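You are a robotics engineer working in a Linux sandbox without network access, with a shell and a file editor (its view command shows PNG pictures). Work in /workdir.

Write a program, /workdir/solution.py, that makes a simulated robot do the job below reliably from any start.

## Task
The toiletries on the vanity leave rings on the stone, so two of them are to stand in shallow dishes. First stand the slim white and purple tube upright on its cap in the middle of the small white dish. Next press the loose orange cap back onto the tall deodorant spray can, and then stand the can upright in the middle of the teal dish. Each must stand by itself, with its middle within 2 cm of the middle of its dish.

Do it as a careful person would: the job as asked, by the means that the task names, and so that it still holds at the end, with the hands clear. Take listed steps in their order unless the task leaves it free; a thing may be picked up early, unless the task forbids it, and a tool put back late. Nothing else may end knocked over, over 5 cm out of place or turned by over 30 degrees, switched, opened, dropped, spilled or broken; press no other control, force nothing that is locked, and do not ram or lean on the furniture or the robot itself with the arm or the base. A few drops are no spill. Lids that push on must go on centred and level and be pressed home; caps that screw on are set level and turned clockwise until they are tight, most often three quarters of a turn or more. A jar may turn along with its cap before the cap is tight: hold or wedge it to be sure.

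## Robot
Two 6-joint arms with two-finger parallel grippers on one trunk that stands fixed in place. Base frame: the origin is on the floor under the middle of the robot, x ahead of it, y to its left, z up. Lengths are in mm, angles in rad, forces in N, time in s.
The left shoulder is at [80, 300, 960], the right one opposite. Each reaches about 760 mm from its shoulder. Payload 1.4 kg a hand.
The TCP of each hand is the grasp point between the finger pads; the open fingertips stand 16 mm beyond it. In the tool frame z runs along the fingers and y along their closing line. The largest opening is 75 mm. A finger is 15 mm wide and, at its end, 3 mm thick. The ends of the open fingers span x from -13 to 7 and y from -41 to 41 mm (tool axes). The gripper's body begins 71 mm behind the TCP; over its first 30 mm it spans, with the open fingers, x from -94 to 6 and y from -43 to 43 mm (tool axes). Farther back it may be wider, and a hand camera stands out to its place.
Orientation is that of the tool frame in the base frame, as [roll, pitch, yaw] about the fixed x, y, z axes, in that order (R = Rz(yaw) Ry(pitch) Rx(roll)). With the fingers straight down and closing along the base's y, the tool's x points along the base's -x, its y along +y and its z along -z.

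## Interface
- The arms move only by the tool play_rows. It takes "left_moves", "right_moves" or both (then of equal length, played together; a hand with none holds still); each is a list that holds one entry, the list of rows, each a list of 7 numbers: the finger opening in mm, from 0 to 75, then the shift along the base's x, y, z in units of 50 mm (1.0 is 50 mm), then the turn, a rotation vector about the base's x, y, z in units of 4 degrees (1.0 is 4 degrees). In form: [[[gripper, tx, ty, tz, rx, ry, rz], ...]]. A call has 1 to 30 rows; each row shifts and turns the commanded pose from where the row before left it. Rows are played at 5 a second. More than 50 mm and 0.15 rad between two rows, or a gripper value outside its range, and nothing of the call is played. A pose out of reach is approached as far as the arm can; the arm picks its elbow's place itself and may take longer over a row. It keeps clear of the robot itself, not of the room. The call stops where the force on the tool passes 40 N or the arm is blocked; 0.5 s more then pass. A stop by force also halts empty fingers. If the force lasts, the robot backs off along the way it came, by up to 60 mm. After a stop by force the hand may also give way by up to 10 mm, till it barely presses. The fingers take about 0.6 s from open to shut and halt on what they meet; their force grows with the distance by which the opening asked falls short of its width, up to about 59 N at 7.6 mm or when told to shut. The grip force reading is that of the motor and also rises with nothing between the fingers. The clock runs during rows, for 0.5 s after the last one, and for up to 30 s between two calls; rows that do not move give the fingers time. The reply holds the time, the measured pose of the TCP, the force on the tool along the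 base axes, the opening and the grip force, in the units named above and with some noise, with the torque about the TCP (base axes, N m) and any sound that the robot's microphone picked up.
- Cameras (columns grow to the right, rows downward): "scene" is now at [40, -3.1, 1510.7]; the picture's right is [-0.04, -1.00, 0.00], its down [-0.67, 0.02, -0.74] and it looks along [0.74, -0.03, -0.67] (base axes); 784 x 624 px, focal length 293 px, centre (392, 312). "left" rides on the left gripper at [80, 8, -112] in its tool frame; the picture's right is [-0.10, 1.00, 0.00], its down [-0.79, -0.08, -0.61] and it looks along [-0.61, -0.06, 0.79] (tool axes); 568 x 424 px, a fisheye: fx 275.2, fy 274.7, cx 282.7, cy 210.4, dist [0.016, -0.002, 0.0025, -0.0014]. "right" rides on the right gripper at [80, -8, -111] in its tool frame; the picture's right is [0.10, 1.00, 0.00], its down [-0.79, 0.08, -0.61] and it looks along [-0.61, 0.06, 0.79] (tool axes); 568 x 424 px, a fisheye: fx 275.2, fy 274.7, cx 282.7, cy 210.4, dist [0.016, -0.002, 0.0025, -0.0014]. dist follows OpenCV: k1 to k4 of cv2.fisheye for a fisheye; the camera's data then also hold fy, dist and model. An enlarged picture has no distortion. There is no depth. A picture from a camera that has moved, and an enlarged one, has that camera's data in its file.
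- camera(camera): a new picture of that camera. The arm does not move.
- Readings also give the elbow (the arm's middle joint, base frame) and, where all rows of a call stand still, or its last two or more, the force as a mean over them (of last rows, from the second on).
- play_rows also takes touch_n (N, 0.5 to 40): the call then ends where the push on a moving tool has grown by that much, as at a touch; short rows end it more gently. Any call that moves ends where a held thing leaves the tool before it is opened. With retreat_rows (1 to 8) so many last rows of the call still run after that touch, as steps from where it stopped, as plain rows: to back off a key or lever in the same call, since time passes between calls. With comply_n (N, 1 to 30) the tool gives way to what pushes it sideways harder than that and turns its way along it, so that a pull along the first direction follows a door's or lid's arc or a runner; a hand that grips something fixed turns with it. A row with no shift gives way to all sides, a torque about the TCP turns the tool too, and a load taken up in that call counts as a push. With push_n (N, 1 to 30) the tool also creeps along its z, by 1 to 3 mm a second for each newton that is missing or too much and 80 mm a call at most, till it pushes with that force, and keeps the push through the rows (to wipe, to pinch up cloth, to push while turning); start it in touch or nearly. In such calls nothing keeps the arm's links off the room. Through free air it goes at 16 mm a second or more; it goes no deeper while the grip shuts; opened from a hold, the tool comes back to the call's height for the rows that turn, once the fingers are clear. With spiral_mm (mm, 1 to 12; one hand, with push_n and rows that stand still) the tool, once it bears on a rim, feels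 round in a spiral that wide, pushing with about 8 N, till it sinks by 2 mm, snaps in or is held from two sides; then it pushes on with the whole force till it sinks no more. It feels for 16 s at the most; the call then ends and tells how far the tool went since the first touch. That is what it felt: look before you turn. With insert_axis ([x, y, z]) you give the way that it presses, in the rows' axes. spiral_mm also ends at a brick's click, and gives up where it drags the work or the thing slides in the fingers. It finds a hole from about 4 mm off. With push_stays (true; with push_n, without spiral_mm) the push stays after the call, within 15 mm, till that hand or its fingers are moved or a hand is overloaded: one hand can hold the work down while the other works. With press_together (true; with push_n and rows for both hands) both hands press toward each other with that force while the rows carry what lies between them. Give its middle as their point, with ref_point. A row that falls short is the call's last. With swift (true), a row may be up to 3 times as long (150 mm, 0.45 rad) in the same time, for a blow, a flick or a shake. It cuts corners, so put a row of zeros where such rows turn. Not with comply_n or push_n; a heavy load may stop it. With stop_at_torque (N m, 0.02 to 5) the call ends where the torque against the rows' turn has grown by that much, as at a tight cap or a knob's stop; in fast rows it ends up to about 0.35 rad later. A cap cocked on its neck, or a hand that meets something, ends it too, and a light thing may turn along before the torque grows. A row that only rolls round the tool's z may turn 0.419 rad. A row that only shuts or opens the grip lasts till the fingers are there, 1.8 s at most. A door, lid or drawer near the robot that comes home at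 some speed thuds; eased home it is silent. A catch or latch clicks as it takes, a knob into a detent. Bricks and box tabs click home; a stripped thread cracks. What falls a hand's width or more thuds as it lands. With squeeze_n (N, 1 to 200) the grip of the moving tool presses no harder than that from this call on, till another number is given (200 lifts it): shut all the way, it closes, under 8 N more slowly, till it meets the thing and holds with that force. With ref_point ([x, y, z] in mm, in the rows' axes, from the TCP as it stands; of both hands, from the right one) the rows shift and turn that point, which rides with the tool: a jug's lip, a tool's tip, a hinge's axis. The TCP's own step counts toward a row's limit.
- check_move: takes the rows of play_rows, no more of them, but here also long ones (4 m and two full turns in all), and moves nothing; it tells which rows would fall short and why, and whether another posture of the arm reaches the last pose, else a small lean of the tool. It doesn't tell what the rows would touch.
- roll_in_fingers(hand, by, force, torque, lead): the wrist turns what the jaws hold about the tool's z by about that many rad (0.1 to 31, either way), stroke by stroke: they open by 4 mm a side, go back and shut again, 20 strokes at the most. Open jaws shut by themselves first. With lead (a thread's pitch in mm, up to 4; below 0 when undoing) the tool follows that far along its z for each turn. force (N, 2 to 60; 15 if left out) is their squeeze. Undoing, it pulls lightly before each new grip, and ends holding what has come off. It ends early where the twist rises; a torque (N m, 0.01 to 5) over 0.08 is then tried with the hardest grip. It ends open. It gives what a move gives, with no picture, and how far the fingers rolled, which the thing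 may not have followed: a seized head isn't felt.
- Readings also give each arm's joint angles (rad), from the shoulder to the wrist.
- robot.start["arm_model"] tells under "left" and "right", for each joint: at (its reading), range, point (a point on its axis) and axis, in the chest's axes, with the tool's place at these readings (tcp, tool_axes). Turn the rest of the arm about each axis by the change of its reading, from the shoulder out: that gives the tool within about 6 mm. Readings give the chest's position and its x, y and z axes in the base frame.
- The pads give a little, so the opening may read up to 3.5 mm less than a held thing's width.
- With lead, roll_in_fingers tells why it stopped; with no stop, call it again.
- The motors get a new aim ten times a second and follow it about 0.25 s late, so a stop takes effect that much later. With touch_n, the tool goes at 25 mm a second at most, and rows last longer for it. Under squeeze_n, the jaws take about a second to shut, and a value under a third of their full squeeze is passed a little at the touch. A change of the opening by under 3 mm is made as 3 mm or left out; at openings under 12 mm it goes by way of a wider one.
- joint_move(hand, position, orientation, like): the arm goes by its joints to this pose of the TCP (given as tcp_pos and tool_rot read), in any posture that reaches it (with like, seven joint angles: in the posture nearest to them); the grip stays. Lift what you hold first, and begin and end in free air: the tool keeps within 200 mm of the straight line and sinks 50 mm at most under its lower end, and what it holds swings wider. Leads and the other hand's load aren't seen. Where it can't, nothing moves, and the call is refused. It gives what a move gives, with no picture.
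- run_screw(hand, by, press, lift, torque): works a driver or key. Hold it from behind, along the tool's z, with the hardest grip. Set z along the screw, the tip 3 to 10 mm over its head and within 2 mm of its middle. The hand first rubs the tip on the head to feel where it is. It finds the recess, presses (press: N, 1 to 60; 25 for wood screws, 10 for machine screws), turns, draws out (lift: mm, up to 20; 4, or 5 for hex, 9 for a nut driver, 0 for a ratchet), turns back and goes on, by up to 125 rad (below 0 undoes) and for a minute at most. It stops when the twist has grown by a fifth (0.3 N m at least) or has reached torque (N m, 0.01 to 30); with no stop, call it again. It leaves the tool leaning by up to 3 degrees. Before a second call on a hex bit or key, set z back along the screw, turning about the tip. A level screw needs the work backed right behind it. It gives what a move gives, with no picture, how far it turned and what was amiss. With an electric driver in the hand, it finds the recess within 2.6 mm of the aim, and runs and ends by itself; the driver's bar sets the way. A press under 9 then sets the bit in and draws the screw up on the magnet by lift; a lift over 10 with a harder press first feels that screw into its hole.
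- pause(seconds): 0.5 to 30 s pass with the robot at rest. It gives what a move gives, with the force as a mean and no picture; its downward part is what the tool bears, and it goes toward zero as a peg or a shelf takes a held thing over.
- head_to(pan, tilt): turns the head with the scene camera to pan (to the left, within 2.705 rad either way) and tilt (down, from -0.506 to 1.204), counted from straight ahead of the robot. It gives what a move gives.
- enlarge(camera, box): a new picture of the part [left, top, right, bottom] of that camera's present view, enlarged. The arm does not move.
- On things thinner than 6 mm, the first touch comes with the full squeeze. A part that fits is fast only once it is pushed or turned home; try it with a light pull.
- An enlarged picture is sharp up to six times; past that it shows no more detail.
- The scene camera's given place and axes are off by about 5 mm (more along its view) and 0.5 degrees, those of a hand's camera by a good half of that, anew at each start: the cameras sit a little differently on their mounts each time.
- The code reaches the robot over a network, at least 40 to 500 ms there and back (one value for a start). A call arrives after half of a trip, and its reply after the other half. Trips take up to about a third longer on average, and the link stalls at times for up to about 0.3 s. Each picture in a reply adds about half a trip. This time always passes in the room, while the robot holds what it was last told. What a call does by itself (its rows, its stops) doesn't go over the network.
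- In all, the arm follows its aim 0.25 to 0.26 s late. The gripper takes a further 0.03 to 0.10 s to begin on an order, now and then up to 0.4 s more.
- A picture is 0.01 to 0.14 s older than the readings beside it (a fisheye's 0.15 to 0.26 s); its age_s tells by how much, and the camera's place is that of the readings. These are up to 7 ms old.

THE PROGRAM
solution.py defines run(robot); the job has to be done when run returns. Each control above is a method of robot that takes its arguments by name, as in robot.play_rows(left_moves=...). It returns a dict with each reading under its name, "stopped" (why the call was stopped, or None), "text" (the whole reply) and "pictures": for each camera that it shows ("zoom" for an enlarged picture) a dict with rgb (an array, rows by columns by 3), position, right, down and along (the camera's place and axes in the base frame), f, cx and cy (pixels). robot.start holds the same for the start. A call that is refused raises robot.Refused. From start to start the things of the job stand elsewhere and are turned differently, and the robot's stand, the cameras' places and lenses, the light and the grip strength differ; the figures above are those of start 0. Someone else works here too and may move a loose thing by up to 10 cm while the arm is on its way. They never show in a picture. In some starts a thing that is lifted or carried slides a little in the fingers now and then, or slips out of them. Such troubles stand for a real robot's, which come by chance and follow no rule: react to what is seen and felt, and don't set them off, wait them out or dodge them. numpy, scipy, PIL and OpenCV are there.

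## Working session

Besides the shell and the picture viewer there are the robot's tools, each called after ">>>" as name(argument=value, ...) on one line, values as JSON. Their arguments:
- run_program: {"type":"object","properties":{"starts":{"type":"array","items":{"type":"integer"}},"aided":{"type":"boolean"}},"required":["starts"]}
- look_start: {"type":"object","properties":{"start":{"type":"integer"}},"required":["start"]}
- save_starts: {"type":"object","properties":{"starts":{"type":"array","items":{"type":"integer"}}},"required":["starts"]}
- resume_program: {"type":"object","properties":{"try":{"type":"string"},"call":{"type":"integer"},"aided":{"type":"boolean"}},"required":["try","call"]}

Start 0 reads:
time_s: 0.0
left_tcp_pos: [396.5, 297.2, 885.7]
left_tool_rot: [-3.136, -0.002, 3.131]
left_wrist_force: [0.4, -1.1, 0.4]
left_wrist_torque: [0.01, 0.02, 0.01]
left_finger_gap: 74.9
left_grasp_force: 0.1
left_joint angles: [0.007, 0.464, 0.0, 1.627, 1.051, 1.566, -0.003]
left_elbow: [198.0, 299.2, 1195.9]
right_tcp_pos: [397.6, -299.2, 884.9]
right_tool_rot: [-3.134, 0.003, -3.131]
right_wrist_force: [0.5, 0.5, -0.4]
right_wrist_torque: [-0.02, 0.05, -0.01]
right_finger_gap: 74.9
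right_grasp_force: 0.1
right_joint angles: [0.007, 0.466, 0.0, 1.628, 1.042, 1.578, -0.005]
right_elbow: [199.0, -299.0, 1196.0]
chest position: [0.1, -0.1, 959.9]
chest axes: [[1.0, 0.0, 0.0], [0.0, 1.0, 0.0], [0.0, 0.0, 1.0]]
head pan, tilt: [-0.035, 0.737]
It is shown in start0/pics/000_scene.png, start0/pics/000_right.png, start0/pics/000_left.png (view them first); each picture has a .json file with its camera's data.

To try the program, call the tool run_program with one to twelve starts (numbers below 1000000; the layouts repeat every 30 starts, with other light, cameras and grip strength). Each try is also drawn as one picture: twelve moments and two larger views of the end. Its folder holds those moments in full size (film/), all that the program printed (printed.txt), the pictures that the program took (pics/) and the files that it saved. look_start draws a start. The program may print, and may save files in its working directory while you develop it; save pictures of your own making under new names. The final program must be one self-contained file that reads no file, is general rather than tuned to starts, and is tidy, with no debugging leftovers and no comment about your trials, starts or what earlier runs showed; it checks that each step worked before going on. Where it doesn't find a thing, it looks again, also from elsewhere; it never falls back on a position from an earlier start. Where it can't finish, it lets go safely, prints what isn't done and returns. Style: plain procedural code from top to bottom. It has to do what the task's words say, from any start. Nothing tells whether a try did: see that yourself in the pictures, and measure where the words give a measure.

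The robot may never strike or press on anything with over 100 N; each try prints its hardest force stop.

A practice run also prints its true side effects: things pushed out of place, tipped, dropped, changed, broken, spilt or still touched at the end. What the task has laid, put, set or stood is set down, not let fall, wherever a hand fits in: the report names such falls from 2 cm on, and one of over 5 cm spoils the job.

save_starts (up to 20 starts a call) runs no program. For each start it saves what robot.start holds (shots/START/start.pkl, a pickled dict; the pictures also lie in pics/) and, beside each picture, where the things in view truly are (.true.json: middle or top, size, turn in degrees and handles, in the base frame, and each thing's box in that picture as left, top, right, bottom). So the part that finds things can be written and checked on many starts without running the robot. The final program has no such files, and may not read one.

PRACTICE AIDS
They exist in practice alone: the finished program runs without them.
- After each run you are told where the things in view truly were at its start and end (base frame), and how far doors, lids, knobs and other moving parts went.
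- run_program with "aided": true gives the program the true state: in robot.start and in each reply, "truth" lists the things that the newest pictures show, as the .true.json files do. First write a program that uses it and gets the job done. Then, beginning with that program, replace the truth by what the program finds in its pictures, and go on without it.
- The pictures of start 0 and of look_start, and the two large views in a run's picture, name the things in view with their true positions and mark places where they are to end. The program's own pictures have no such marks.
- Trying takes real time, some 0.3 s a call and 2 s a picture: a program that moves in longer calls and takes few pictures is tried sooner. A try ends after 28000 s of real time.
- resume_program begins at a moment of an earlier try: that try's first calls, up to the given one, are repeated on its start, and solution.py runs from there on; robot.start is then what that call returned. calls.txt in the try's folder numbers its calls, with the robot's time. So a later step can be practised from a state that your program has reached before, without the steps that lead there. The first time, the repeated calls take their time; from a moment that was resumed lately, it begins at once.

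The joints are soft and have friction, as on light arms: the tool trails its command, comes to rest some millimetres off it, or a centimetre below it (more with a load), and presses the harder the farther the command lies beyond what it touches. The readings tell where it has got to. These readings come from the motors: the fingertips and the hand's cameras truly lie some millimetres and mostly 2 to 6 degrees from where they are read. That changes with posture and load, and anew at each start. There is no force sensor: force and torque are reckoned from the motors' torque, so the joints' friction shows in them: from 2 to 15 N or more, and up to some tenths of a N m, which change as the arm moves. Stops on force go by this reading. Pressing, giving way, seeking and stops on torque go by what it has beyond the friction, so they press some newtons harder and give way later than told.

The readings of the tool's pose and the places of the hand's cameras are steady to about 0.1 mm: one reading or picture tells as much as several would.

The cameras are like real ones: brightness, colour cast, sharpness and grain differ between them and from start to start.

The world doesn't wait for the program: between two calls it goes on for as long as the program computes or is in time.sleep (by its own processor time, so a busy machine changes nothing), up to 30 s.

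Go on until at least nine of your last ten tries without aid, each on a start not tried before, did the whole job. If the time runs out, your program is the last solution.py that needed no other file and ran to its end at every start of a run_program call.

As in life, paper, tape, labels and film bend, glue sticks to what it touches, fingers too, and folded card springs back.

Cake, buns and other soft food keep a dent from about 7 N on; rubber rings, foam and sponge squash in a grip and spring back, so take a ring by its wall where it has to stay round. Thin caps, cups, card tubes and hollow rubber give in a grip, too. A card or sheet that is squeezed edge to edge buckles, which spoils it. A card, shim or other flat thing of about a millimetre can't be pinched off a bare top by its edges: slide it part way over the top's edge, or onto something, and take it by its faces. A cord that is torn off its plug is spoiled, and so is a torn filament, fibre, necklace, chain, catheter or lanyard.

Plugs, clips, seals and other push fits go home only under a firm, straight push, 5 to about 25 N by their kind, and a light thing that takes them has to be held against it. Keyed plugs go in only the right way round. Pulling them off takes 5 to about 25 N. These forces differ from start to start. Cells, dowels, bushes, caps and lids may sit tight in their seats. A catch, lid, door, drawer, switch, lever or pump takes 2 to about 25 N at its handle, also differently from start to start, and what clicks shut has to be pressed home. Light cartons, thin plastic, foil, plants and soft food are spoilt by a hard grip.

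```bash
cd /workdir; ls -laR . | head -50; cat start0/pics/*.json; nproc; python3 -V; python3 -c "import cv2, scipy, numpy; print(cv2.__version__, scipy.__version__, numpy.__version__)"; pip list 2>/dev/null
```

```text
.:
total 16
drwxr-xr-x  4 agent agent 4096 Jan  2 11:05 .
drwxr-xr-x 22 root  root  4096 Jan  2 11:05 ..
drwxr-xr-x  2 agent agent 4096 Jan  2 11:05 pics
drwxr-xr-x  3 agent agent 4096 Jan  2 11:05 start0

./pics:
total 8
drwxr-xr-x 2 agent agent 4096 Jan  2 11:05 .
drwxr-xr-x 4 agent agent 4096 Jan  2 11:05 ..

./start0:
total 12
drwxr-xr-x 3 agent agent 4096 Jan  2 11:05 .
drwxr-xr-x 4 agent agent 4096 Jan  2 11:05 ..
drwxr-xr-x 2 agent agent 4096 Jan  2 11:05 pics

./start0/pics:
total 1380
drwxr-xr-x 2 agent agent   4096 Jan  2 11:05 .
drwxr-xr-x 3 agent agent   4096 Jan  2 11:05 ..
-rw-r--r-- 1 agent agent    271 Jan  1  1970 000_left.json
-rw-r--r-- 1 agent agent 340708 Jan  1  1970 000_left.png
-rw-r--r-- 1 agent agent    271 Jan  1  1970 000_right.json
-rw-r--r-- 1 agent agent 304761 Jan  1  1970 000_right.png
-rw-r--r-- 1 agent agent    195 Jan  1  1970 000_scene.json
-rw-r--r-- 1 agent agent 740730 Jan  1  1970 000_scene.png
{"position": [317.8, 306.7, 996.9], "right": [0.1077, 0.9942, -0.0048], "down": [0.7866, -0.0822, 0.6119], "along": [0.608, -0.0697, -0.7909], "f": 275.2, "cx": 282.7, "cy": 210.4, "fy": 274.7, "dist": [0.016, -0.002, 0.0025, -0.0014], "model": "fisheye", "age_s": 0.261}{"position": [316.8, -306.8, 997.5], "right": [-0.1094, 0.994, -0.0071], "down": [0.7831, 0.0906, 0.6152], "along": [0.6122, 0.0617, -0.7883], "f": 275.2, "cx": 282.7, "cy": 210.4, "fy": 274.7, "dist": [0.016, -0.002, 0.0025, -0.0014], "model": "fisheye", "age_s": 0.221}{"position": [40.0, -3.1, 1510.7], "right": [-0.0354, -0.9994, 0.0], "down": [-0.6713, 0.0238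, -0.7408], "along": [0.7403, -0.0262, -0.6717], "f": 293.4, "cx": 392.0, "cy": 312.0, "age_s": 0.046}2
Python 3.13.15
4.12.0 1.16.1 2.3.5
```

View /workdir/start0/pics/000_scene.png

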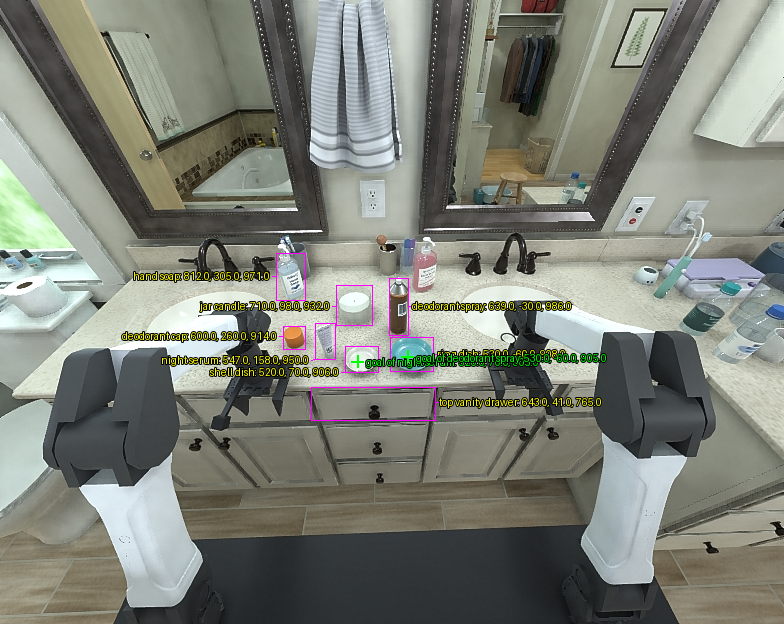

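View /workdir/start0/pics/000_left.png

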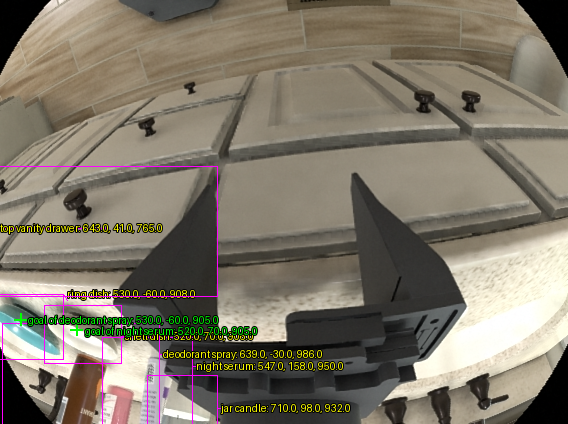

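View /workdir/start0/pics/000_right.png

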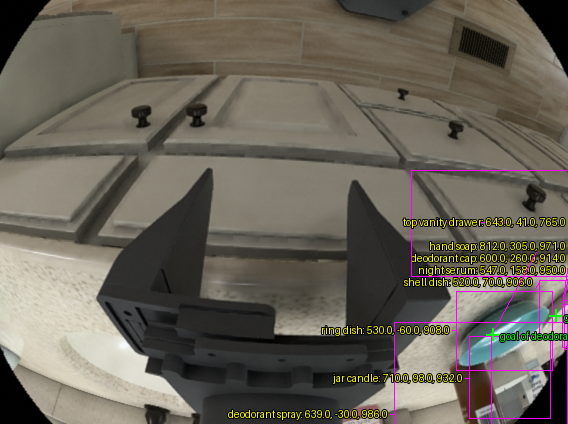

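>>> save_starts(starts=[0,1,2,3,4,5,6,7,8,9,10,11,12,13,14,15,16,17,18,19])

```text
shots/0: start.pkl, pics/000_scene.true.json, pics/000_right.true.json, pics/000_left.true.json
shots/1: start.pkl, pics/000_scene.true.json, pics/000_right.true.json, pics/000_left.true.json
shots/2: start.pkl, pics/000_scene.true.json, pics/000_right.true.json, pics/000_left.true.json
shots/3: start.pkl, pics/000_scene.true.json, pics/000_right.true.json, pics/000_left.true.json
shots/4: start.pkl, pics/000_scene.true.json, pics/000_right.true.json, pics/000_left.true.json
shots/5: start.pkl, pics/000_scene.true.json, pics/000_right.true.json, pics/000_left.true.json
shots/6: start.pkl, pics/000_scene.true.json, pics/000_right.true.json, pics/000_left.true.json
shots/7: start.pkl, pics/000_scene.true.json, pics/000_right.true.json, pics/000_left.true.json
shots/8: start.pkl, pics/000_scene.true.json, pics/000_right.true.json, pics/000_left.true.json
shots/9: start.pkl, pics/000_scene.true.json, pics/000_right.true.json, pics/000_left.true.json
shots/10: start.pkl, pics/000_scene.true.json, pics/000_right.true.json, pics/000_left.true.json
shots/11: start.pkl, pics/000_scene.true.json, pics/000_right.true.json, pics/000_left.true.json
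shots/12: start.pkl, pics/000_scene.true.json, pics/000_right.true.json, pics/000_left.true.json
shots/13: start.pkl, pics/000_scene.true.json, pics/000_right.true.json, pics/000_left.true.json
shots/14: start.pkl, pics/000_scene.true.json, pics/000_right.true.json, pics/000_left.true.json
shots/15: start.pkl, pics/000_scene.true.json, pics/000_right.true.json, pics/000_left.true.json
shots/16: start.pkl, pics/000_scene.true.json, pics/000_right.true.json, pics/000_left.true.json
shots/17: start.pkl, pics/000_scene.true.json, pics/000_right.true.json, pics/000_left.true.json
shots/18: start.pkl, pics/000_scene.true.json, pics/000_right.true.json, pics/000_left.true.json
shots/19: start.pkl, pics/000_scene.true.json, pics/000_right.true.json, pics/000_left.true.json
```

>>> look_start(start=1)

```text
time_s: 0.0
left_tcp_pos: [305.7, 297.7, 885.1]
left_tool_rot: [-3.135, 0.002, 3.133]
left_wrist_force: [-0.6, 0.1, -0.9]
left_wrist_torque: [0.02, 0.03, -0.01]
left_finger_gap: 75.0
left_grasp_force: 0.2
left_joint angles: [0.005, 0.136, 0.0, 2.065, 0.939, 1.564, -0.003]
left_elbow: [116.0, 299.9, 1221.9]
right_tcp_pos: [306.5, -300.4, 884.4]
right_tool_rot: [-3.135, 0.005, -3.131]
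right_wrist_force: [-0.2, -0.7, 0.0]
right_wrist_torque: [0.02, 0.02, 0.02]
right_finger_gap: 75.0
right_grasp_force: 0.1
right_joint angles: [0.005, 0.138, 0.0, 2.066, 0.934, 1.578, -0.005]
right_elbow: [116.1, -299.9, 1220.9]
chest position: [0.1, -0.0, 960.2]
chest axes: [[1.0, 0.0, 0.0], [0.0, 1.0, 0.0], [0.0, 0.0, 1.0]]
head pan, tilt: [-0.18, 0.827]
pictures: runs/002_start1/pics/000_scene.png, runs/002_start1/pics/000_right.png, runs/002_start1/pics/000_left.png
```

```bash
cd /workdir; ls -R shots/0; cat shots/0/pics/000_scene.true.json; python3 -c "
import pickle,pprint
s=pickle.load(open('shots/0/start.pkl','rb'))
for k,v in s.items():
    if k=='pictures':
        for c,p in v.items(): print(c,{a:(b if a!='rgb' else b.shape) for a,b in p.items()})
    else: print(k,repr(v))
"
```

```text
shots/0:
pics
start.pkl

shots/0/pics:
000_left.json
000_left.png
000_left.true.json
000_right.json
000_right.png
000_right.true.json
000_scene.json
000_scene.png
000_scene.true.json
{"time_s": 0.0, "things": [{"name": "night serum", "centre": [547.0, 158.0, 950.0], "size": [39.0, 27.0, 110.0], "yaw": 121.0, "tilt": 0, "foot_top_z": [895.0, 1005.0], "box": [315, 323, 335, 359]}, {"name": "shell dish", "centre": [520.0, 70.0, 906.0], "size": [84.0, 82.0, 21.0], "yaw": 0.0, "tilt": 0, "foot_top_z": [895.0, 916.0], "box": [345, 346, 378, 372]}, {"name": "deodorant spray", "centre": [639.0, -30.0, 986.0], "size": [50.0, 50.0, 182.0], "yaw": 165.0, "tilt": 0, "foot_top_z": [895.0, 1077.0], "box": [389, 278, 408, 335]}, {"name": "ring dish", "centre": [530.0, -60.0, 908.0], "size": [110.0, 107.0, 27.0], "yaw": 0.0, "tilt": 0, "foot_top_z": [895.0, 922.0], "box": [390, 337, 433, 371]}, {"name": "deodorant cap", "centre": [600.0, 260.0, 914.0], "size": [53.0, 48.0, 39.0], "yaw": 0.0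, "tilt": 0, "foot_top_z": [895.0, 934.0], "box": [283, 326, 305, 349]}, {"name": "jar candle", "centre": [710.0, 98.0, 932.0], "size": [100.0, 100.0, 75.0], "yaw": 0.0, "tilt": 0, "foot_top_z": [895.0, 970.0], "box": [336, 285, 372, 325]}, {"name": "top vanity drawer", "centre": [643.0, 41.0, 765.0], "handles": [[434.0, 41.0, 778.0]], "moves": "slides", "axis": [-1.0, 0.0, 0.0], "now": 0.0, "shut_open": [0.0, 390.0], "box": [311, 387, 435, 420]}, {"name": "hand soap", "centre": [812.0, 305.0, 971.0], "size": [62.0, 43.0, 152.0], "yaw": -50.0, "tilt": 0, "foot_top_z": [895.0, 1047.0], "box": [276, 253, 305, 300]}]}stopped None
text 'time_s: 0.0\nleft_tcp_pos: [396.5, 297.2, 885.7]\nleft_tool_rot: [-3.136, -0.002, 3.131]\nleft_wrist_force: [0.4, -1.1, 0.4]\nleft_wrist_torque: [0.01, 0.02, 0.01]\nleft_finger_gap: 74.9\nleft_grasp_force: 0.1\nleft_joint angles: [0.007, 0.464, 0.0, 1.627, 1.051, 1.566, -0.003]\nleft_elbow: [198.0, 299.2, 1195.9]\nright_tcp_pos: [397.6, -299.2, 884.9]\nright_tool_rot: [-3.134, 0.003, -3.131]\nright_wrist_force: [0.5, 0.5, -0.4]\nright_wrist_torque: [-0.02, 0.05, -0.01]\nright_finger_gap: 74.9\nright_grasp_force: 0.1\nright_joint angles: [0.007, 0.466, 0.0, 1.628, 1.042, 1.578, -0.005]\nright_elbow: [199.0, -299.0, 1196.0]\nchest position: [0.1, -0.1, 959.9]\nchest axes: [[1.0, 0.0, 0.0], [0.0, 1.0, 0.0], [0.0, 0.0, 1.0]]\nhead pan, tilt: [-0.035, 0.737]'
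time_s 0.0
left_tcp_pos [396.5, 297.2, 885.7]
left_tool_rot [-3.136, -0.002, 3.131]
left_wrist_force [0.4, -1.1, 0.4]
left_wrist_torque [0.01, 0.02, 0.01]
left_finger_gap 74.9
left_grasp_force 0.1
left_joint angles [0.007, 0.464, 0.0, 1.627, 1.051, 1.566, -0.003]
left_elbow [198.0, 299.2, 1195.9]
right_tcp_pos [397.6, -299.2, 884.9]
right_tool_rot [-3.134, 0.003, -3.131]
right_wrist_force [0.5, 0.5, -0.4]
right_wrist_torque [-0.02, 0.05, -0.01]
right_finger_gap 74.9
right_grasp_force 0.1
right_joint angles [0.007, 0.466, 0.0, 1.628, 1.042, 1.578, -0.005]
right_elbow [199.0, -299.0, 1196.0]
chest position [0.1, -0.1, 959.9]
chest axes [[1.0, 0.0, 0.0], [0.0, 1.0, 0.0], [0.0, 0.0, 1.0]]
head pan, tilt [-0.035, 0.737]
scene {'position': array([  40. ,   -3.1, 1510.7]), 'right': array([-0.0354, -0.9994,  0.    ]), 'down': array([-0.6713,  0.0238, -0.7408]), 'along': array([ 0.7403, -0.0262, -0.6717]), 'f': 293.4, 'cx': 392.0, 'cy': 312.0, 'age_s': 0.046, 'rgb': (624, 784, 3)}
right {'position': array([ 316.8, -306.8,  997.5]), 'right': array([-0.1094,  0.994 , -0.0071]), 'down': array([0.7831, 0.0906, 0.6152]), 'along': array([ 0.6122,  0.0617, -0.7883]), 'f': 275.2, 'cx': 282.7, 'cy': 210.4, 'fy': 274.7, 'dist': array([ 0.016 , -0.002 ,  0.0025, -0.0014]), 'model': 'fisheye', 'age_s': 0.221, 'rgb': (424, 568, 3)}
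left {'position': array([317.8, 306.7, 996.9]), 'right': array([ 0.1077,  0.9942, -0.0048]), 'down': array([ 0.7866, -0.0822,  0.6119]), 'along': array([ 0.608 , -0.0697, -0.7909]), 'f': 275.2, 'cx': 282.7, 'cy': 210.4, 'fy': 274.7, 'dist': array([ 0.016 , -0.002 ,  0.0025, -0.0014]), 'model': 'fisheye', 'age_s': 0.261, 'rgb': (424, 568, 3)}
arm_model {'left': {'at': [0.00681, 0.46513, 0.0, 1.627, 1.05086, 1.56591, -0.00419], 'range': [[-2.58309, 3.01942], [-1.53589, 2.05949], [0.0, 0.0], [0.03491, 3.05433], [-1.53589, 1.53589], [0.03491, 3.10669], [-2.05949, 2.05949]], 'point': [[60.0, 300.0, -40.9], [80.0, 299.8, 0.0], [80.0, 299.8, 0.0], [198.4, 299.0, 236.0], [440.7, 297.4, 166.0], [480.1, 297.1, 91.9], [440.6, 297.2, 56.7]], 'axis': [[0.0, 0.0, -1.0], [0.0069, 1.0, 0.0], [0.0, 0.0, 0.0], [0.0069, 1.0, 0.0], [0.0069, 1.0, 0.0], [1.0, -0.0069, -0.0015], [0.0015, 0.0048, 1.0]], 'slides': [False, False, False, False, False, False, False], 'tcp': [396.4, 297.1, -74.3], 'tool_axes': [[-0.9999, 0.011, 0.0014], [0.011, 0.9999, -0.0048], [-0.0015, -0.0048, -1.0]]}, 'right': {'at': [0.00628, 0.466, 0.0, 1.62857, 1.04266, 1.57743, -0.00454], 'range': [[-2.58309, 3.01942], [-1.53589, 2.05949], [0.0, 0.0], [0.03491, 3.05433], [-1.53589, 1.53589], [0.03491, 3.10669], [-2.05949, 2.05949]], 'point': [[60.0, -300.0, -40.9], [80.0, -299.8, 0.0], [80.0, -299.8, 0.0], [198.6, -299.1, 235.8], [440.8, -297.6, 165.2], [480.6, -297.3, 91.4], [441.3, -297.8, 55.9]], 'axis': [[0.0, 0.0, 1.0], [-0.0064, 1.0, 0.0], [0.0, 0.0, 0.0], [-0.0064, 1.0, 0.0], [-0.0064, 1.0, 0.0], [-1.0, -0.0064, -0.0043], [0.0043, -0.0067, -1.0]], 'slides': [False, False, False, False, False, False, False], 'tcp': [397.8, -299.2, -75.2], 'tool_axes': [[-0.9999, -0.0109, -0.0042], [-0.0109, 0.9999, -0.0067], [0.0043,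 -0.0067, -1.0]]}}
```

View /workdir/runs/002_start1/pics/000_scene.png

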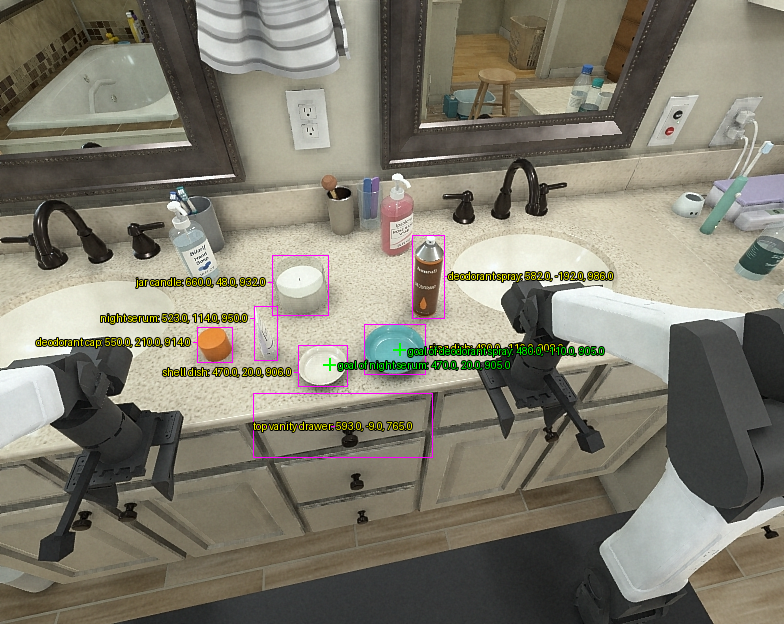

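>>> save_starts(starts=[20,21,22,23,24,25,26,27,28,29,30,31,32,33,34,35,36,37,38,39])

```text
shots/20: start.pkl, pics/000_scene.true.json, pics/000_right.true.json, pics/000_left.true.json
shots/21: start.pkl, pics/000_scene.true.json, pics/000_right.true.json, pics/000_left.true.json
shots/22: start.pkl, pics/000_scene.true.json, pics/000_right.true.json, pics/000_left.true.json
shots/23: start.pkl, pics/000_scene.true.json, pics/000_right.true.json, pics/000_left.true.json
shots/24: start.pkl, pics/000_scene.true.json, pics/000_right.true.json, pics/000_left.true.json
shots/25: start.pkl, pics/000_scene.true.json, pics/000_right.true.json, pics/000_left.true.json
shots/26: start.pkl, pics/000_scene.true.json, pics/000_right.true.json, pics/000_left.true.json
shots/27: start.pkl, pics/000_scene.true.json, pics/000_right.true.json, pics/000_left.true.json
shots/28: start.pkl, pics/000_scene.true.json, pics/000_right.true.json, pics/000_left.true.json
shots/29: start.pkl, pics/000_scene.true.json, pics/000_right.true.json, pics/000_left.true.json
shots/30: start.pkl, pics/000_scene.true.json, pics/000_right.true.json, pics/000_left.true.json
shots/31: start.pkl, pics/000_scene.true.json, pics/000_right.true.json, pics/000_left.true.json
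shots/32: start.pkl, pics/000_scene.true.json, pics/000_right.true.json, pics/000_left.true.json
shots/33: start.pkl, pics/000_scene.true.json, pics/000_right.true.json, pics/000_left.true.json
shots/34: start.pkl, pics/000_scene.true.json, pics/000_right.true.json, pics/000_left.true.json
shots/35: start.pkl, pics/000_scene.true.json, pics/000_right.true.json, pics/000_left.true.json
shots/36: start.pkl, pics/000_scene.true.json, pics/000_right.true.json, pics/000_left.true.json
shots/37: start.pkl, pics/000_scene.true.json, pics/000_right.true.json, pics/000_left.true.json
shots/38: start.pkl, pics/000_scene.true.json, pics/000_right.true.json, pics/000_left.true.json
shots/39: start.pkl, pics/000_scene.true.json, pics/000_right.true.json, pics/000_left.true.json
```

```bash
cd /workdir; cat > tab.py <<'E'
import pickle,json,numpy as np,glob
for i in range(40):
    s=pickle.load(open(f'shots/{i}/start.pkl','rb'))
    t=json.load(open(f'shots/{i}/pics/000_scene.true.json'))['things']
    p=s['pictures']['scene']
    d={x['name']:x for x in t}
    def f(n):
        if n not in d: return '   -   '
        x=d[n]; return '%4d %4d y%4d'%(x['centre'][0],x['centre'][1],x.get('yaw',0))
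    print(i,'tcp',s['left_tcp_pos'],'cam',p['position'],p['f'],p['rgb'].shape[:2],s['head pan, tilt'],'chest',s['chest position'][2])
    print('    tube',f('night serum'),'| wd',f('shell dish'),'| can',f('deodorant spray'),'| td',f('ring dish'),'| cap',f('deodorant cap'),'| cand',f('jar candle'),'| drw',d['top vanity drawer']['handles'] if 'top vanity drawer' in d else '', d['shell dish']['foot_top_z'], [k for k in d if k not in('night serum','shell dish','deodorant spray','ring dish','deodorant cap','jar candle','top vanity drawer')])
E
python3 tab.py
```

```text
0 tcp [396.5, 297.2, 885.7] cam [  40.    -3.1 1510.7] 293.4 (624, 784) [-0.035, 0.737] chest 959.9
    tube  547  158 y 121 | wd  520   70 y   0 | can  639  -30 y 165 | td  530  -60 y   0 | cap  600  260 y   0 | cand  710   98 y   0 | drw [[434.0, 41.0, 778.0]] [895.0, 916.0] ['hand soap']
1 tcp [305.7, 297.7, 885.1] cam [  34.3  -14.6 1503.1] 402.5 (624, 784) [-0.18, 0.827] chest 960.2
    tube  523  114 y   9 | wd  470   20 y   0 | can  582 -192 y-114 | td  480 -110 y   0 | cap  550  210 y   0 | cand  660   48 y   0 | drw [[384.0, -9.0, 778.0]] [895.0, 916.0] []
2 tcp [307.1, 300.8, 885.5] cam [4.2300e+01 1.3000e+00 1.5155e+03] 372.0 (624, 784) [0.014, 0.682] chest 960.0
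    tube  438  100 y  31 | wd  470   20 y   0 | can  633 -154 y-136 | td  480 -110 y   0 | cap  550  210 y   0 | cand  660   48 y   0 | drw [[384.0, -9.0, 778.0]] [895.0, 916.0] ['dental tape lid']
3 tcp [399.5, 301.5, 885.4] cam [  36.2    6.9 1504.3] 364.1 (624, 784) [0.084, 0.812] chest 959.8
    tube  669  164 y  93 | wd  520   20 y   0 | can  640 -141 y  48 | td  530 -110 y   0 | cap  600  210 y   0 | cand  710   48 y   0 | drw [[434.0, -9.0, 778.0]] [895.0, 916.0] ['hand soap']
4 tcp [398.3, 299.7, 885.4] cam [  31.7   13.3 1498.8] 373.3 (624, 784) [0.169, 0.88] chest 960.0
    tube  554  141 y-171 | wd  520   20 y   0 | can  651 -142 y  70 | td  530 -110 y   0 | cap  600  210 y   0 | cand  710   48 y   0 | drw [[434.0, -9.0, 778.0]] [895.0, 916.0] ['hand soap']
5 tcp [305.4, 299.8, 884.8] cam [  28.    -6.9 1492.9] 387.7 (624, 784) [-0.093, 0.958] chest 959.9
    tube  567   80 y 133 | wd  470   20 y   0 | can  453 -217 y  46 | td  480 -110 y   0 | cap  550  210 y   0 | cand  660   48 y   0 | drw [[384.0, -9.0, 778.0]] [895.0, 916.0] []
6 tcp [308.3, 299.8, 884.7] cam [  33.3   13.3 1500.9] 368.4 (624, 784) [0.166, 0.853] chest 960.1
    tube  444  169 y  68 | wd  470   70 y   0 | can  586 -104 y  16 | td  480  -60 y   0 | cap  550  260 y   0 | cand  660   98 y   0 | drw [[384.0, 41.0, 778.0]] [895.0, 916.0] []
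7 tcp [306.3, 302.6, 885.3] cam [  31.5   -7.9 1497.6] 380.5 (624, 784) [-0.101, 0.895] chest 960.0
    tube  417   82 y  61 | wd  470  -30 y   0 | can  482 -270 y -43 | td  480 -160 y   0 | cap  550  160 y   0 | cand    -    | drw [[384.0, -59.0, 778.0]] [895.0, 916.0] []
8 tcp [304.1, 301.5, 890.4] cam [  41.2  -11.9 1514.6] 331.6 (624, 784) [-0.136, 0.691] chest 960.0
    tube  609   83 y  24 | wd  470  -30 y   0 | can  642 -127 y 110 | td  480 -160 y   0 | cap  550  160 y   0 | cand    -    | drw [[384.0, -59.0, 778.0]] [895.0, 916.0] []
9 tcp [305.4, 300.5, 884.7] cam [4.1000e+01 1.4000e+00 1.5126e+03] 380.1 (624, 784) [0.016, 0.714] chest 960.2
    tube  487  247 y -70 | wd  520   20 y   0 | can  649  -95 y -73 | td  530 -110 y   0 | cap  600  210 y   0 | cand    -    | drw [[434.0, -9.0, 778.0]] [895.0, 916.0] ['dental tape']
10 tcp [397.4, 299.3, 885.6] cam [  29.2   -5.4 1494.3] 336.6 (624, 784) [-0.072, 0.939] chest 960.0
    tube  525  290 y -92 | wd  570   70 y   0 | can  539 -171 y -20 | td  580  -60 y   0 | cap  650  260 y   0 | cand  760   98 y   0 | drw [[484.0, 41.0, 778.0]] [895.0, 916.0] []
11 tcp [396.3, 299.8, 886.3] cam [  40.3   24.3 1518.5] 353.8 (624, 784) [0.276, 0.648] chest 959.9
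    tube  548  221 y -66 | wd  570   70 y   0 | can  704  -15 y  24 | td  580  -60 y   0 | cap  650  260 y   0 | cand  760   98 y   0 | drw [[484.0, 41.0, 778.0]] [895.0, 916.0] []
12 tcp [396.6, 301.4, 886.5] cam [ 3.4700e+01 -1.4000e+00  1.5015e+03] 397.7 (624, 784) [-0.017, 0.846] chest 960.2
    tube  514  245 y 104 | wd  520   70 y   0 | can  589 -172 y-111 | td  530  -60 y   0 | cap  600  260 y   0 | cand  710   98 y   0 | drw [[434.0, 41.0, 778.0]] [895.0, 916.0] ['dental tape lid', 'hand soap']
13 tcp [396.2, 302.5, 884.6] cam [4.2900e+01 5.0000e-01 1.5166e+03] 366.9 (624, 784) [0.005, 0.668] chest 959.9
    tube  623   28 y -30 | wd  520   20 y   0 | can  638 -213 y 169 | td  530 -110 y   0 | cap  600  210 y   0 | cand  710   48 y   0 | drw [[434.0, -9.0, 778.0]] [895.0, 916.0] ['hand soap']
14 tcp [396.9, 299.8, 884.7] cam [  43.2   -2.1 1517.5] 330.8 (624, 784) [-0.024, 0.66] chest 960.1
    tube  501  147 y  49 | wd  520   20 y   0 | can  692 -154 y-158 | td  530 -110 y   0 | cap  600  210 y   0 | cand  710   48 y   0 | drw [[434.0, -9.0, 778.0]] [895.0, 916.0] ['hand soap']
15 tcp [393.1, 299.9, 889.6] cam [  38.3   16.4 1510.1] 397.5 (624, 784) [0.192, 0.742] chest 959.9
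    tube  535  219 y 149 | wd  520   70 y   0 | can  665 -122 y  64 | td  530  -60 y   0 | cap  600  260 y   0 | cand  710   98 y   0 | drw [[434.0, 41.0, 778.0]] [895.0, 916.0] ['dental tape lid', 'hand soap']
16 tcp [397.7, 300.3, 885.9] cam [  33.4  -13.1 1501.1] 315.7 (624, 784) [-0.162, 0.852] chest 960.0
    tube  615  154 y-171 | wd  520   20 y   0 | can  668 -156 y-126 | td  530 -110 y   0 | cap  600  210 y   0 | cand  710   48 y   0 | drw [[434.0, -9.0, 778.0]] [895.0, 916.0] ['hand soap']
17 tcp [302.5, 297.5, 892.8] cam [  35.6  -12.  1504.3] 312.3 (624, 784) [-0.145, 0.813] chest 960.2
    tube  553  -25 y  22 | wd  470  -30 y   0 | can  576 -184 y -92 | td  480 -160 y   0 | cap  550  160 y   0 | cand    -    | drw [[384.0, -59.0, 778.0]] [895.0, 916.0] []
18 tcp [304.5, 302.1, 886.8] cam [  36.7    4.8 1505. ] 317.5 (624, 784) [0.059, 0.805] chest 960.1
    tube  474  197 y 177 | wd  470   20 y   0 | can  597 -138 y-167 | td  480 -110 y   0 | cap  550  210 y   0 | cand  660   48 y   0 | drw [[384.0, -9.0, 778.0]] [895.0, 916.0] []
19 tcp [399.3, 297.5, 885.0] cam [  29.   -18.9 1496.6] 293.7 (624, 784) [-0.248, 0.908] chest 960.1
    tube  623   53 y-146 | wd  520  -30 y   0 | can  691 -229 y-106 | td  530 -160 y   0 | cap  600  160 y   0 | cand  710   -2 y   0 | drw [[434.0, -59.0, 778.0]] [895.0, 916.0] ['dental tape lid', 'hand soap']
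20 tcp [306.2, 300.0, 885.4] cam [  24.5   10.  1489.4] 299.7 (624, 784) [0.141, 1.005] chest 960.1
    tube  614   83 y -90 | wd  470  -30 y   0 | can  655 -201 y  12 | td  480 -160 y   0 | cap  550  160 y   0 | cand    -    | drw [[384.0, -59.0, 778.0]] [895.0, 916.0] []
21 tcp [398.0, 299.0, 886.3] cam [  38.7   12.8 1510. ] 352.8 (624, 784) [0.15, 0.745] chest 959.9
    tube  608  125 y 103 | wd  570   20 y   0 | can  636 -210 y -98 | td  580 -110 y   0 | cap  650  210 y   0 | cand  760   48 y   0 | drw [[484.0, -9.0, 778.0]] [895.0, 916.0] []
22 tcp [398.4, 299.2, 885.0] cam [  40.    -3.  1510.6] 394.8 (624, 784) [-0.035, 0.738] chest 959.9
    tube  607  142 y -69 | wd  520   20 y   0 | can  470 -221 y -85 | td  530 -110 y   0 | cap  600  210 y   0 | cand  710   48 y   0 | drw [[434.0, -9.0, 778.0]] [895.0, 916.0] ['hand soap']
23 tcp [305.9, 302.7, 886.2] cam [  26.7    8.5 1491.6] 336.3 (624, 784) [0.117, 0.976] chest 960.0
    tube  466  145 y-137 | wd  470   20 y   0 | can  602  -62 y  61 | td  480 -110 y   0 | cap  550  210 y   0 | cand  660   48 y   0 | drw [[384.0, -9.0, 778.0]] [895.0, 916.0] []
24 tcp [399.5, 300.6, 886.8] cam [  35.6  -12.1 1504.1] 348.2 (624, 784) [-0.147, 0.813] chest 960.0
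    tube  468  127 y   7 | wd  520   20 y   0 | can  705 -136 y  67 | td  530 -110 y   0 | cap  600  210 y   0 | cand  710   48 y   0 | drw [[434.0, -9.0, 778.0]] [895.0, 916.0] ['hand soap']
25 tcp [302.2, 299.9, 890.2] cam [  36.4   12.6 1505.7] 327.7 (624, 784) [0.152, 0.796] chest 959.9
    tube  417  167 y -66 | wd  420   20 y   0 | can  596 -182 y -67 | td  430 -110 y   0 | cap  500  210 y   0 | cand  610   48 y   0 | drw [[334.0, -9.0, 778.0]] [895.0, 916.0] ['hand soap', 'hand soap pump']
26 tcp [399.2, 297.0, 885.5] cam [  29.8   12.5 1496.2] 299.2 (624, 784) [0.164, 0.915] chest 960.1
    tube  530  111 y -95 | wd  520   20 y   0 | can  632 -187 y 123 | td  530 -110 y   0 | cap  600  210 y   0 | cand  710   48 y   0 | drw [[434.0, -9.0, 778.0]] [895.0, 916.0] ['hand soap']
27 tcp [397.3, 298.2, 885.5] cam [  31.5   11.3 1498.1] 372.0 (624, 784) [0.143, 0.89] chest 959.9
    tube  563  164 y   7 | wd  520   70 y   0 | can  497 -157 y  99 | td  530  -60 y   0 | cap  600  260 y   0 | cand  710   98 y   0 | drw [[434.0, 41.0, 778.0]] [895.0, 916.0] ['hand soap', 'hand soap pump']
28 tcp [393.6, 302.8, 888.8] cam [  35.8  -12.4 1504.6] 299.2 (624, 784) [-0.152, 0.808] chest 959.9
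    tube  481   46 y-167 | wd  520  -30 y   0 | can  681 -116 y -69 | td  530 -160 y   0 | cap  600  160 y   0 | cand  710   -2 y   0 | drw [[434.0, -59.0, 778.0]] [895.0, 916.0] ['hand soap']
29 tcp [397.6, 299.3, 885.2] cam [  41.8  -16.5 1517.7] 362.5 (624, 784) [-0.187, 0.656] chest 960.1
    tube  523  214 y  12 | wd  520   20 y   0 | can  578 -219 y  26 | td  530 -110 y   0 | cap  600  210 y   0 | cand  710   48 y   0 | drw [[434.0, -9.0, 778.0]] [895.0, 916.0] ['dental tape lid', 'hand soap']
30 tcp [395.8, 299.6, 885.0] cam [  33.8   -5.3 1500.4] 357.9 (624, 784) [-0.066, 0.86] chest 960.1
    tube  547  158 y 121 | wd  520   70 y   0 | can  639  -30 y 165 | td  530  -60 y   0 | cap  600  260 y   0 | cand  710   98 y   0 | drw [[434.0, 41.0, 778.0]] [895.0, 916.0] ['hand soap']
31 tcp [306.3, 297.4, 885.5] cam [  33.3    7.6 1499.9] 370.9 (624, 784) [0.096, 0.866] chest 959.9
    tube  523  114 y   9 | wd  470   20 y   0 | can  582 -192 y-114 | td  480 -110 y   0 | cap  550  210 y   0 | cand  660   48 y   0 | drw [[384.0, -9.0, 778.0]] [895.0, 916.0] []
32 tcp [306.9, 297.7, 885.2] cam [  40.5  -11.  1512.8] 366.6 (624, 784) [-0.126, 0.712] chest 960.0
    tube  438  100 y  31 | wd  470   20 y   0 | can  633 -154 y-136 | td  480 -110 y   0 | cap  550  210 y   0 | cand  660   48 y   0 | drw [[384.0, -9.0, 778.0]] [895.0, 916.0] []
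33 tcp [399.3, 297.4, 885.3] cam [  41.5   -3.6 1513.7] 332.4 (624, 784) [-0.04, 0.702] chest 960.2
    tube  669  164 y  93 | wd  520   20 y   0 | can  640 -141 y  48 | td  530 -110 y   0 | cap  600  210 y   0 | cand  710   48 y   0 | drw [[434.0, -9.0, 778.0]] [895.0, 916.0] ['hand soap']
34 tcp [398.7, 303.2, 886.1] cam [  43.1   -9.9 1518.2] 332.9 (624, 784) [-0.11, 0.651] chest 960.0
    tube  554  141 y-171 | wd  520   20 y   0 | can  651 -142 y  70 | td  530 -110 y   0 | cap  600  210 y   0 | cand  710   48 y   0 | drw [[434.0, -9.0, 778.0]] [895.0, 916.0] ['hand soap']
35 tcp [305.4, 299.7, 884.6] cam [  35.   -17.2 1504.8] 401.5 (624, 784) [-0.209, 0.806] chest 959.8
    tube  567   80 y 133 | wd  470   20 y   0 | can  453 -217 y  46 | td  480 -110 y   0 | cap  550  210 y   0 | cand  660   48 y   0 | drw [[384.0, -9.0, 778.0]] [895.0, 916.0] ['dental tape lid']
36 tcp [308.2, 300.9, 885.0] cam [  35.9   -3.4 1503.3] 402.5 (624, 784) [-0.042, 0.824] chest 960.0
    tube  444  169 y  68 | wd  470   70 y   0 | can  586 -104 y  16 | td  480  -60 y   0 | cap  550  260 y   0 | cand  660   98 y   0 | drw [[384.0, 41.0, 778.0]] [895.0, 916.0] []
37 tcp [306.2, 297.6, 885.0] cam [  31.3  -25.7 1502.7] 322.2 (624, 784) [-0.319, 0.833] chest 959.9
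    tube  417   82 y  61 | wd  470  -30 y   0 | can  482 -270 y -43 | td  480 -160 y   0 | cap  550  160 y   0 | cand    -    | drw [[384.0, -59.0, 778.0]] [895.0, 916.0] []
38 tcp [304.6, 302.5, 890.2] cam [  30.3  -22.4 1499.7] 327.0 (624, 784) [-0.284, 0.869] chest 959.9
    tube  609   83 y  24 | wd  470  -30 y   0 | can  642 -127 y 110 | td  480 -160 y   0 | cap  550  160 y   0 | cand    -    | drw [[384.0, -59.0, 778.0]] [895.0, 916.0] []
39 tcp [305.6, 300.1, 885.0] cam [  23.5   23.4 1491.8] 300.9 (624, 784) [0.325, 0.972] chest 960.1
    tube  487  247 y -70 | wd  520   20 y   0 | can  649  -95 y -73 | td  530 -110 y   0 | cap  600  210 y   0 | cand    -    | drw [[434.0, -9.0, 778.0]] [895.0, 916.0] []
```

```bash
cd /workdir; cat > mont.py <<'E'
import pickle,json,numpy as np,cv2,sys
ims=[]
for i in range(30):
    s=pickle.load(open(f'shots/{i}/start.pkl','rb'))
    p=s['pictures']['scene']
    t={x['name']:x for x in json.load(open(f'shots/{i}/pics/000_scene.true.json'))['things']}
    c=np.array(t['shell dish']['centre'])+[80,-10,40]
    d=c-p['position']; z=d@p['along']
    u=p['cx']+p['f']*(d@p['right'])/z; v=p['cy']+p['f']*(d@p['down'])/z
    k=900/p['f']
    M=np.array([[k,0,320-k*u],[0,k,200-k*v]])
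    im=cv2.warpAffine(p['rgb'],M,(640,380),flags=cv2.INTER_CUBIC)
    cv2.putText(im,str(i),(5,25),0,0.8,(255,0,0),2)
    ims.append(im)
for j in range(0,30,6):
    m=np.vstack([np.hstack(ims[j+r*2:j+r*2+2]) for r in range(3)])
    cv2.imwrite(f'pics/m{j}.png',m[:,:,::-1])
E
python3 mont.py
```

```text
(no output)
```

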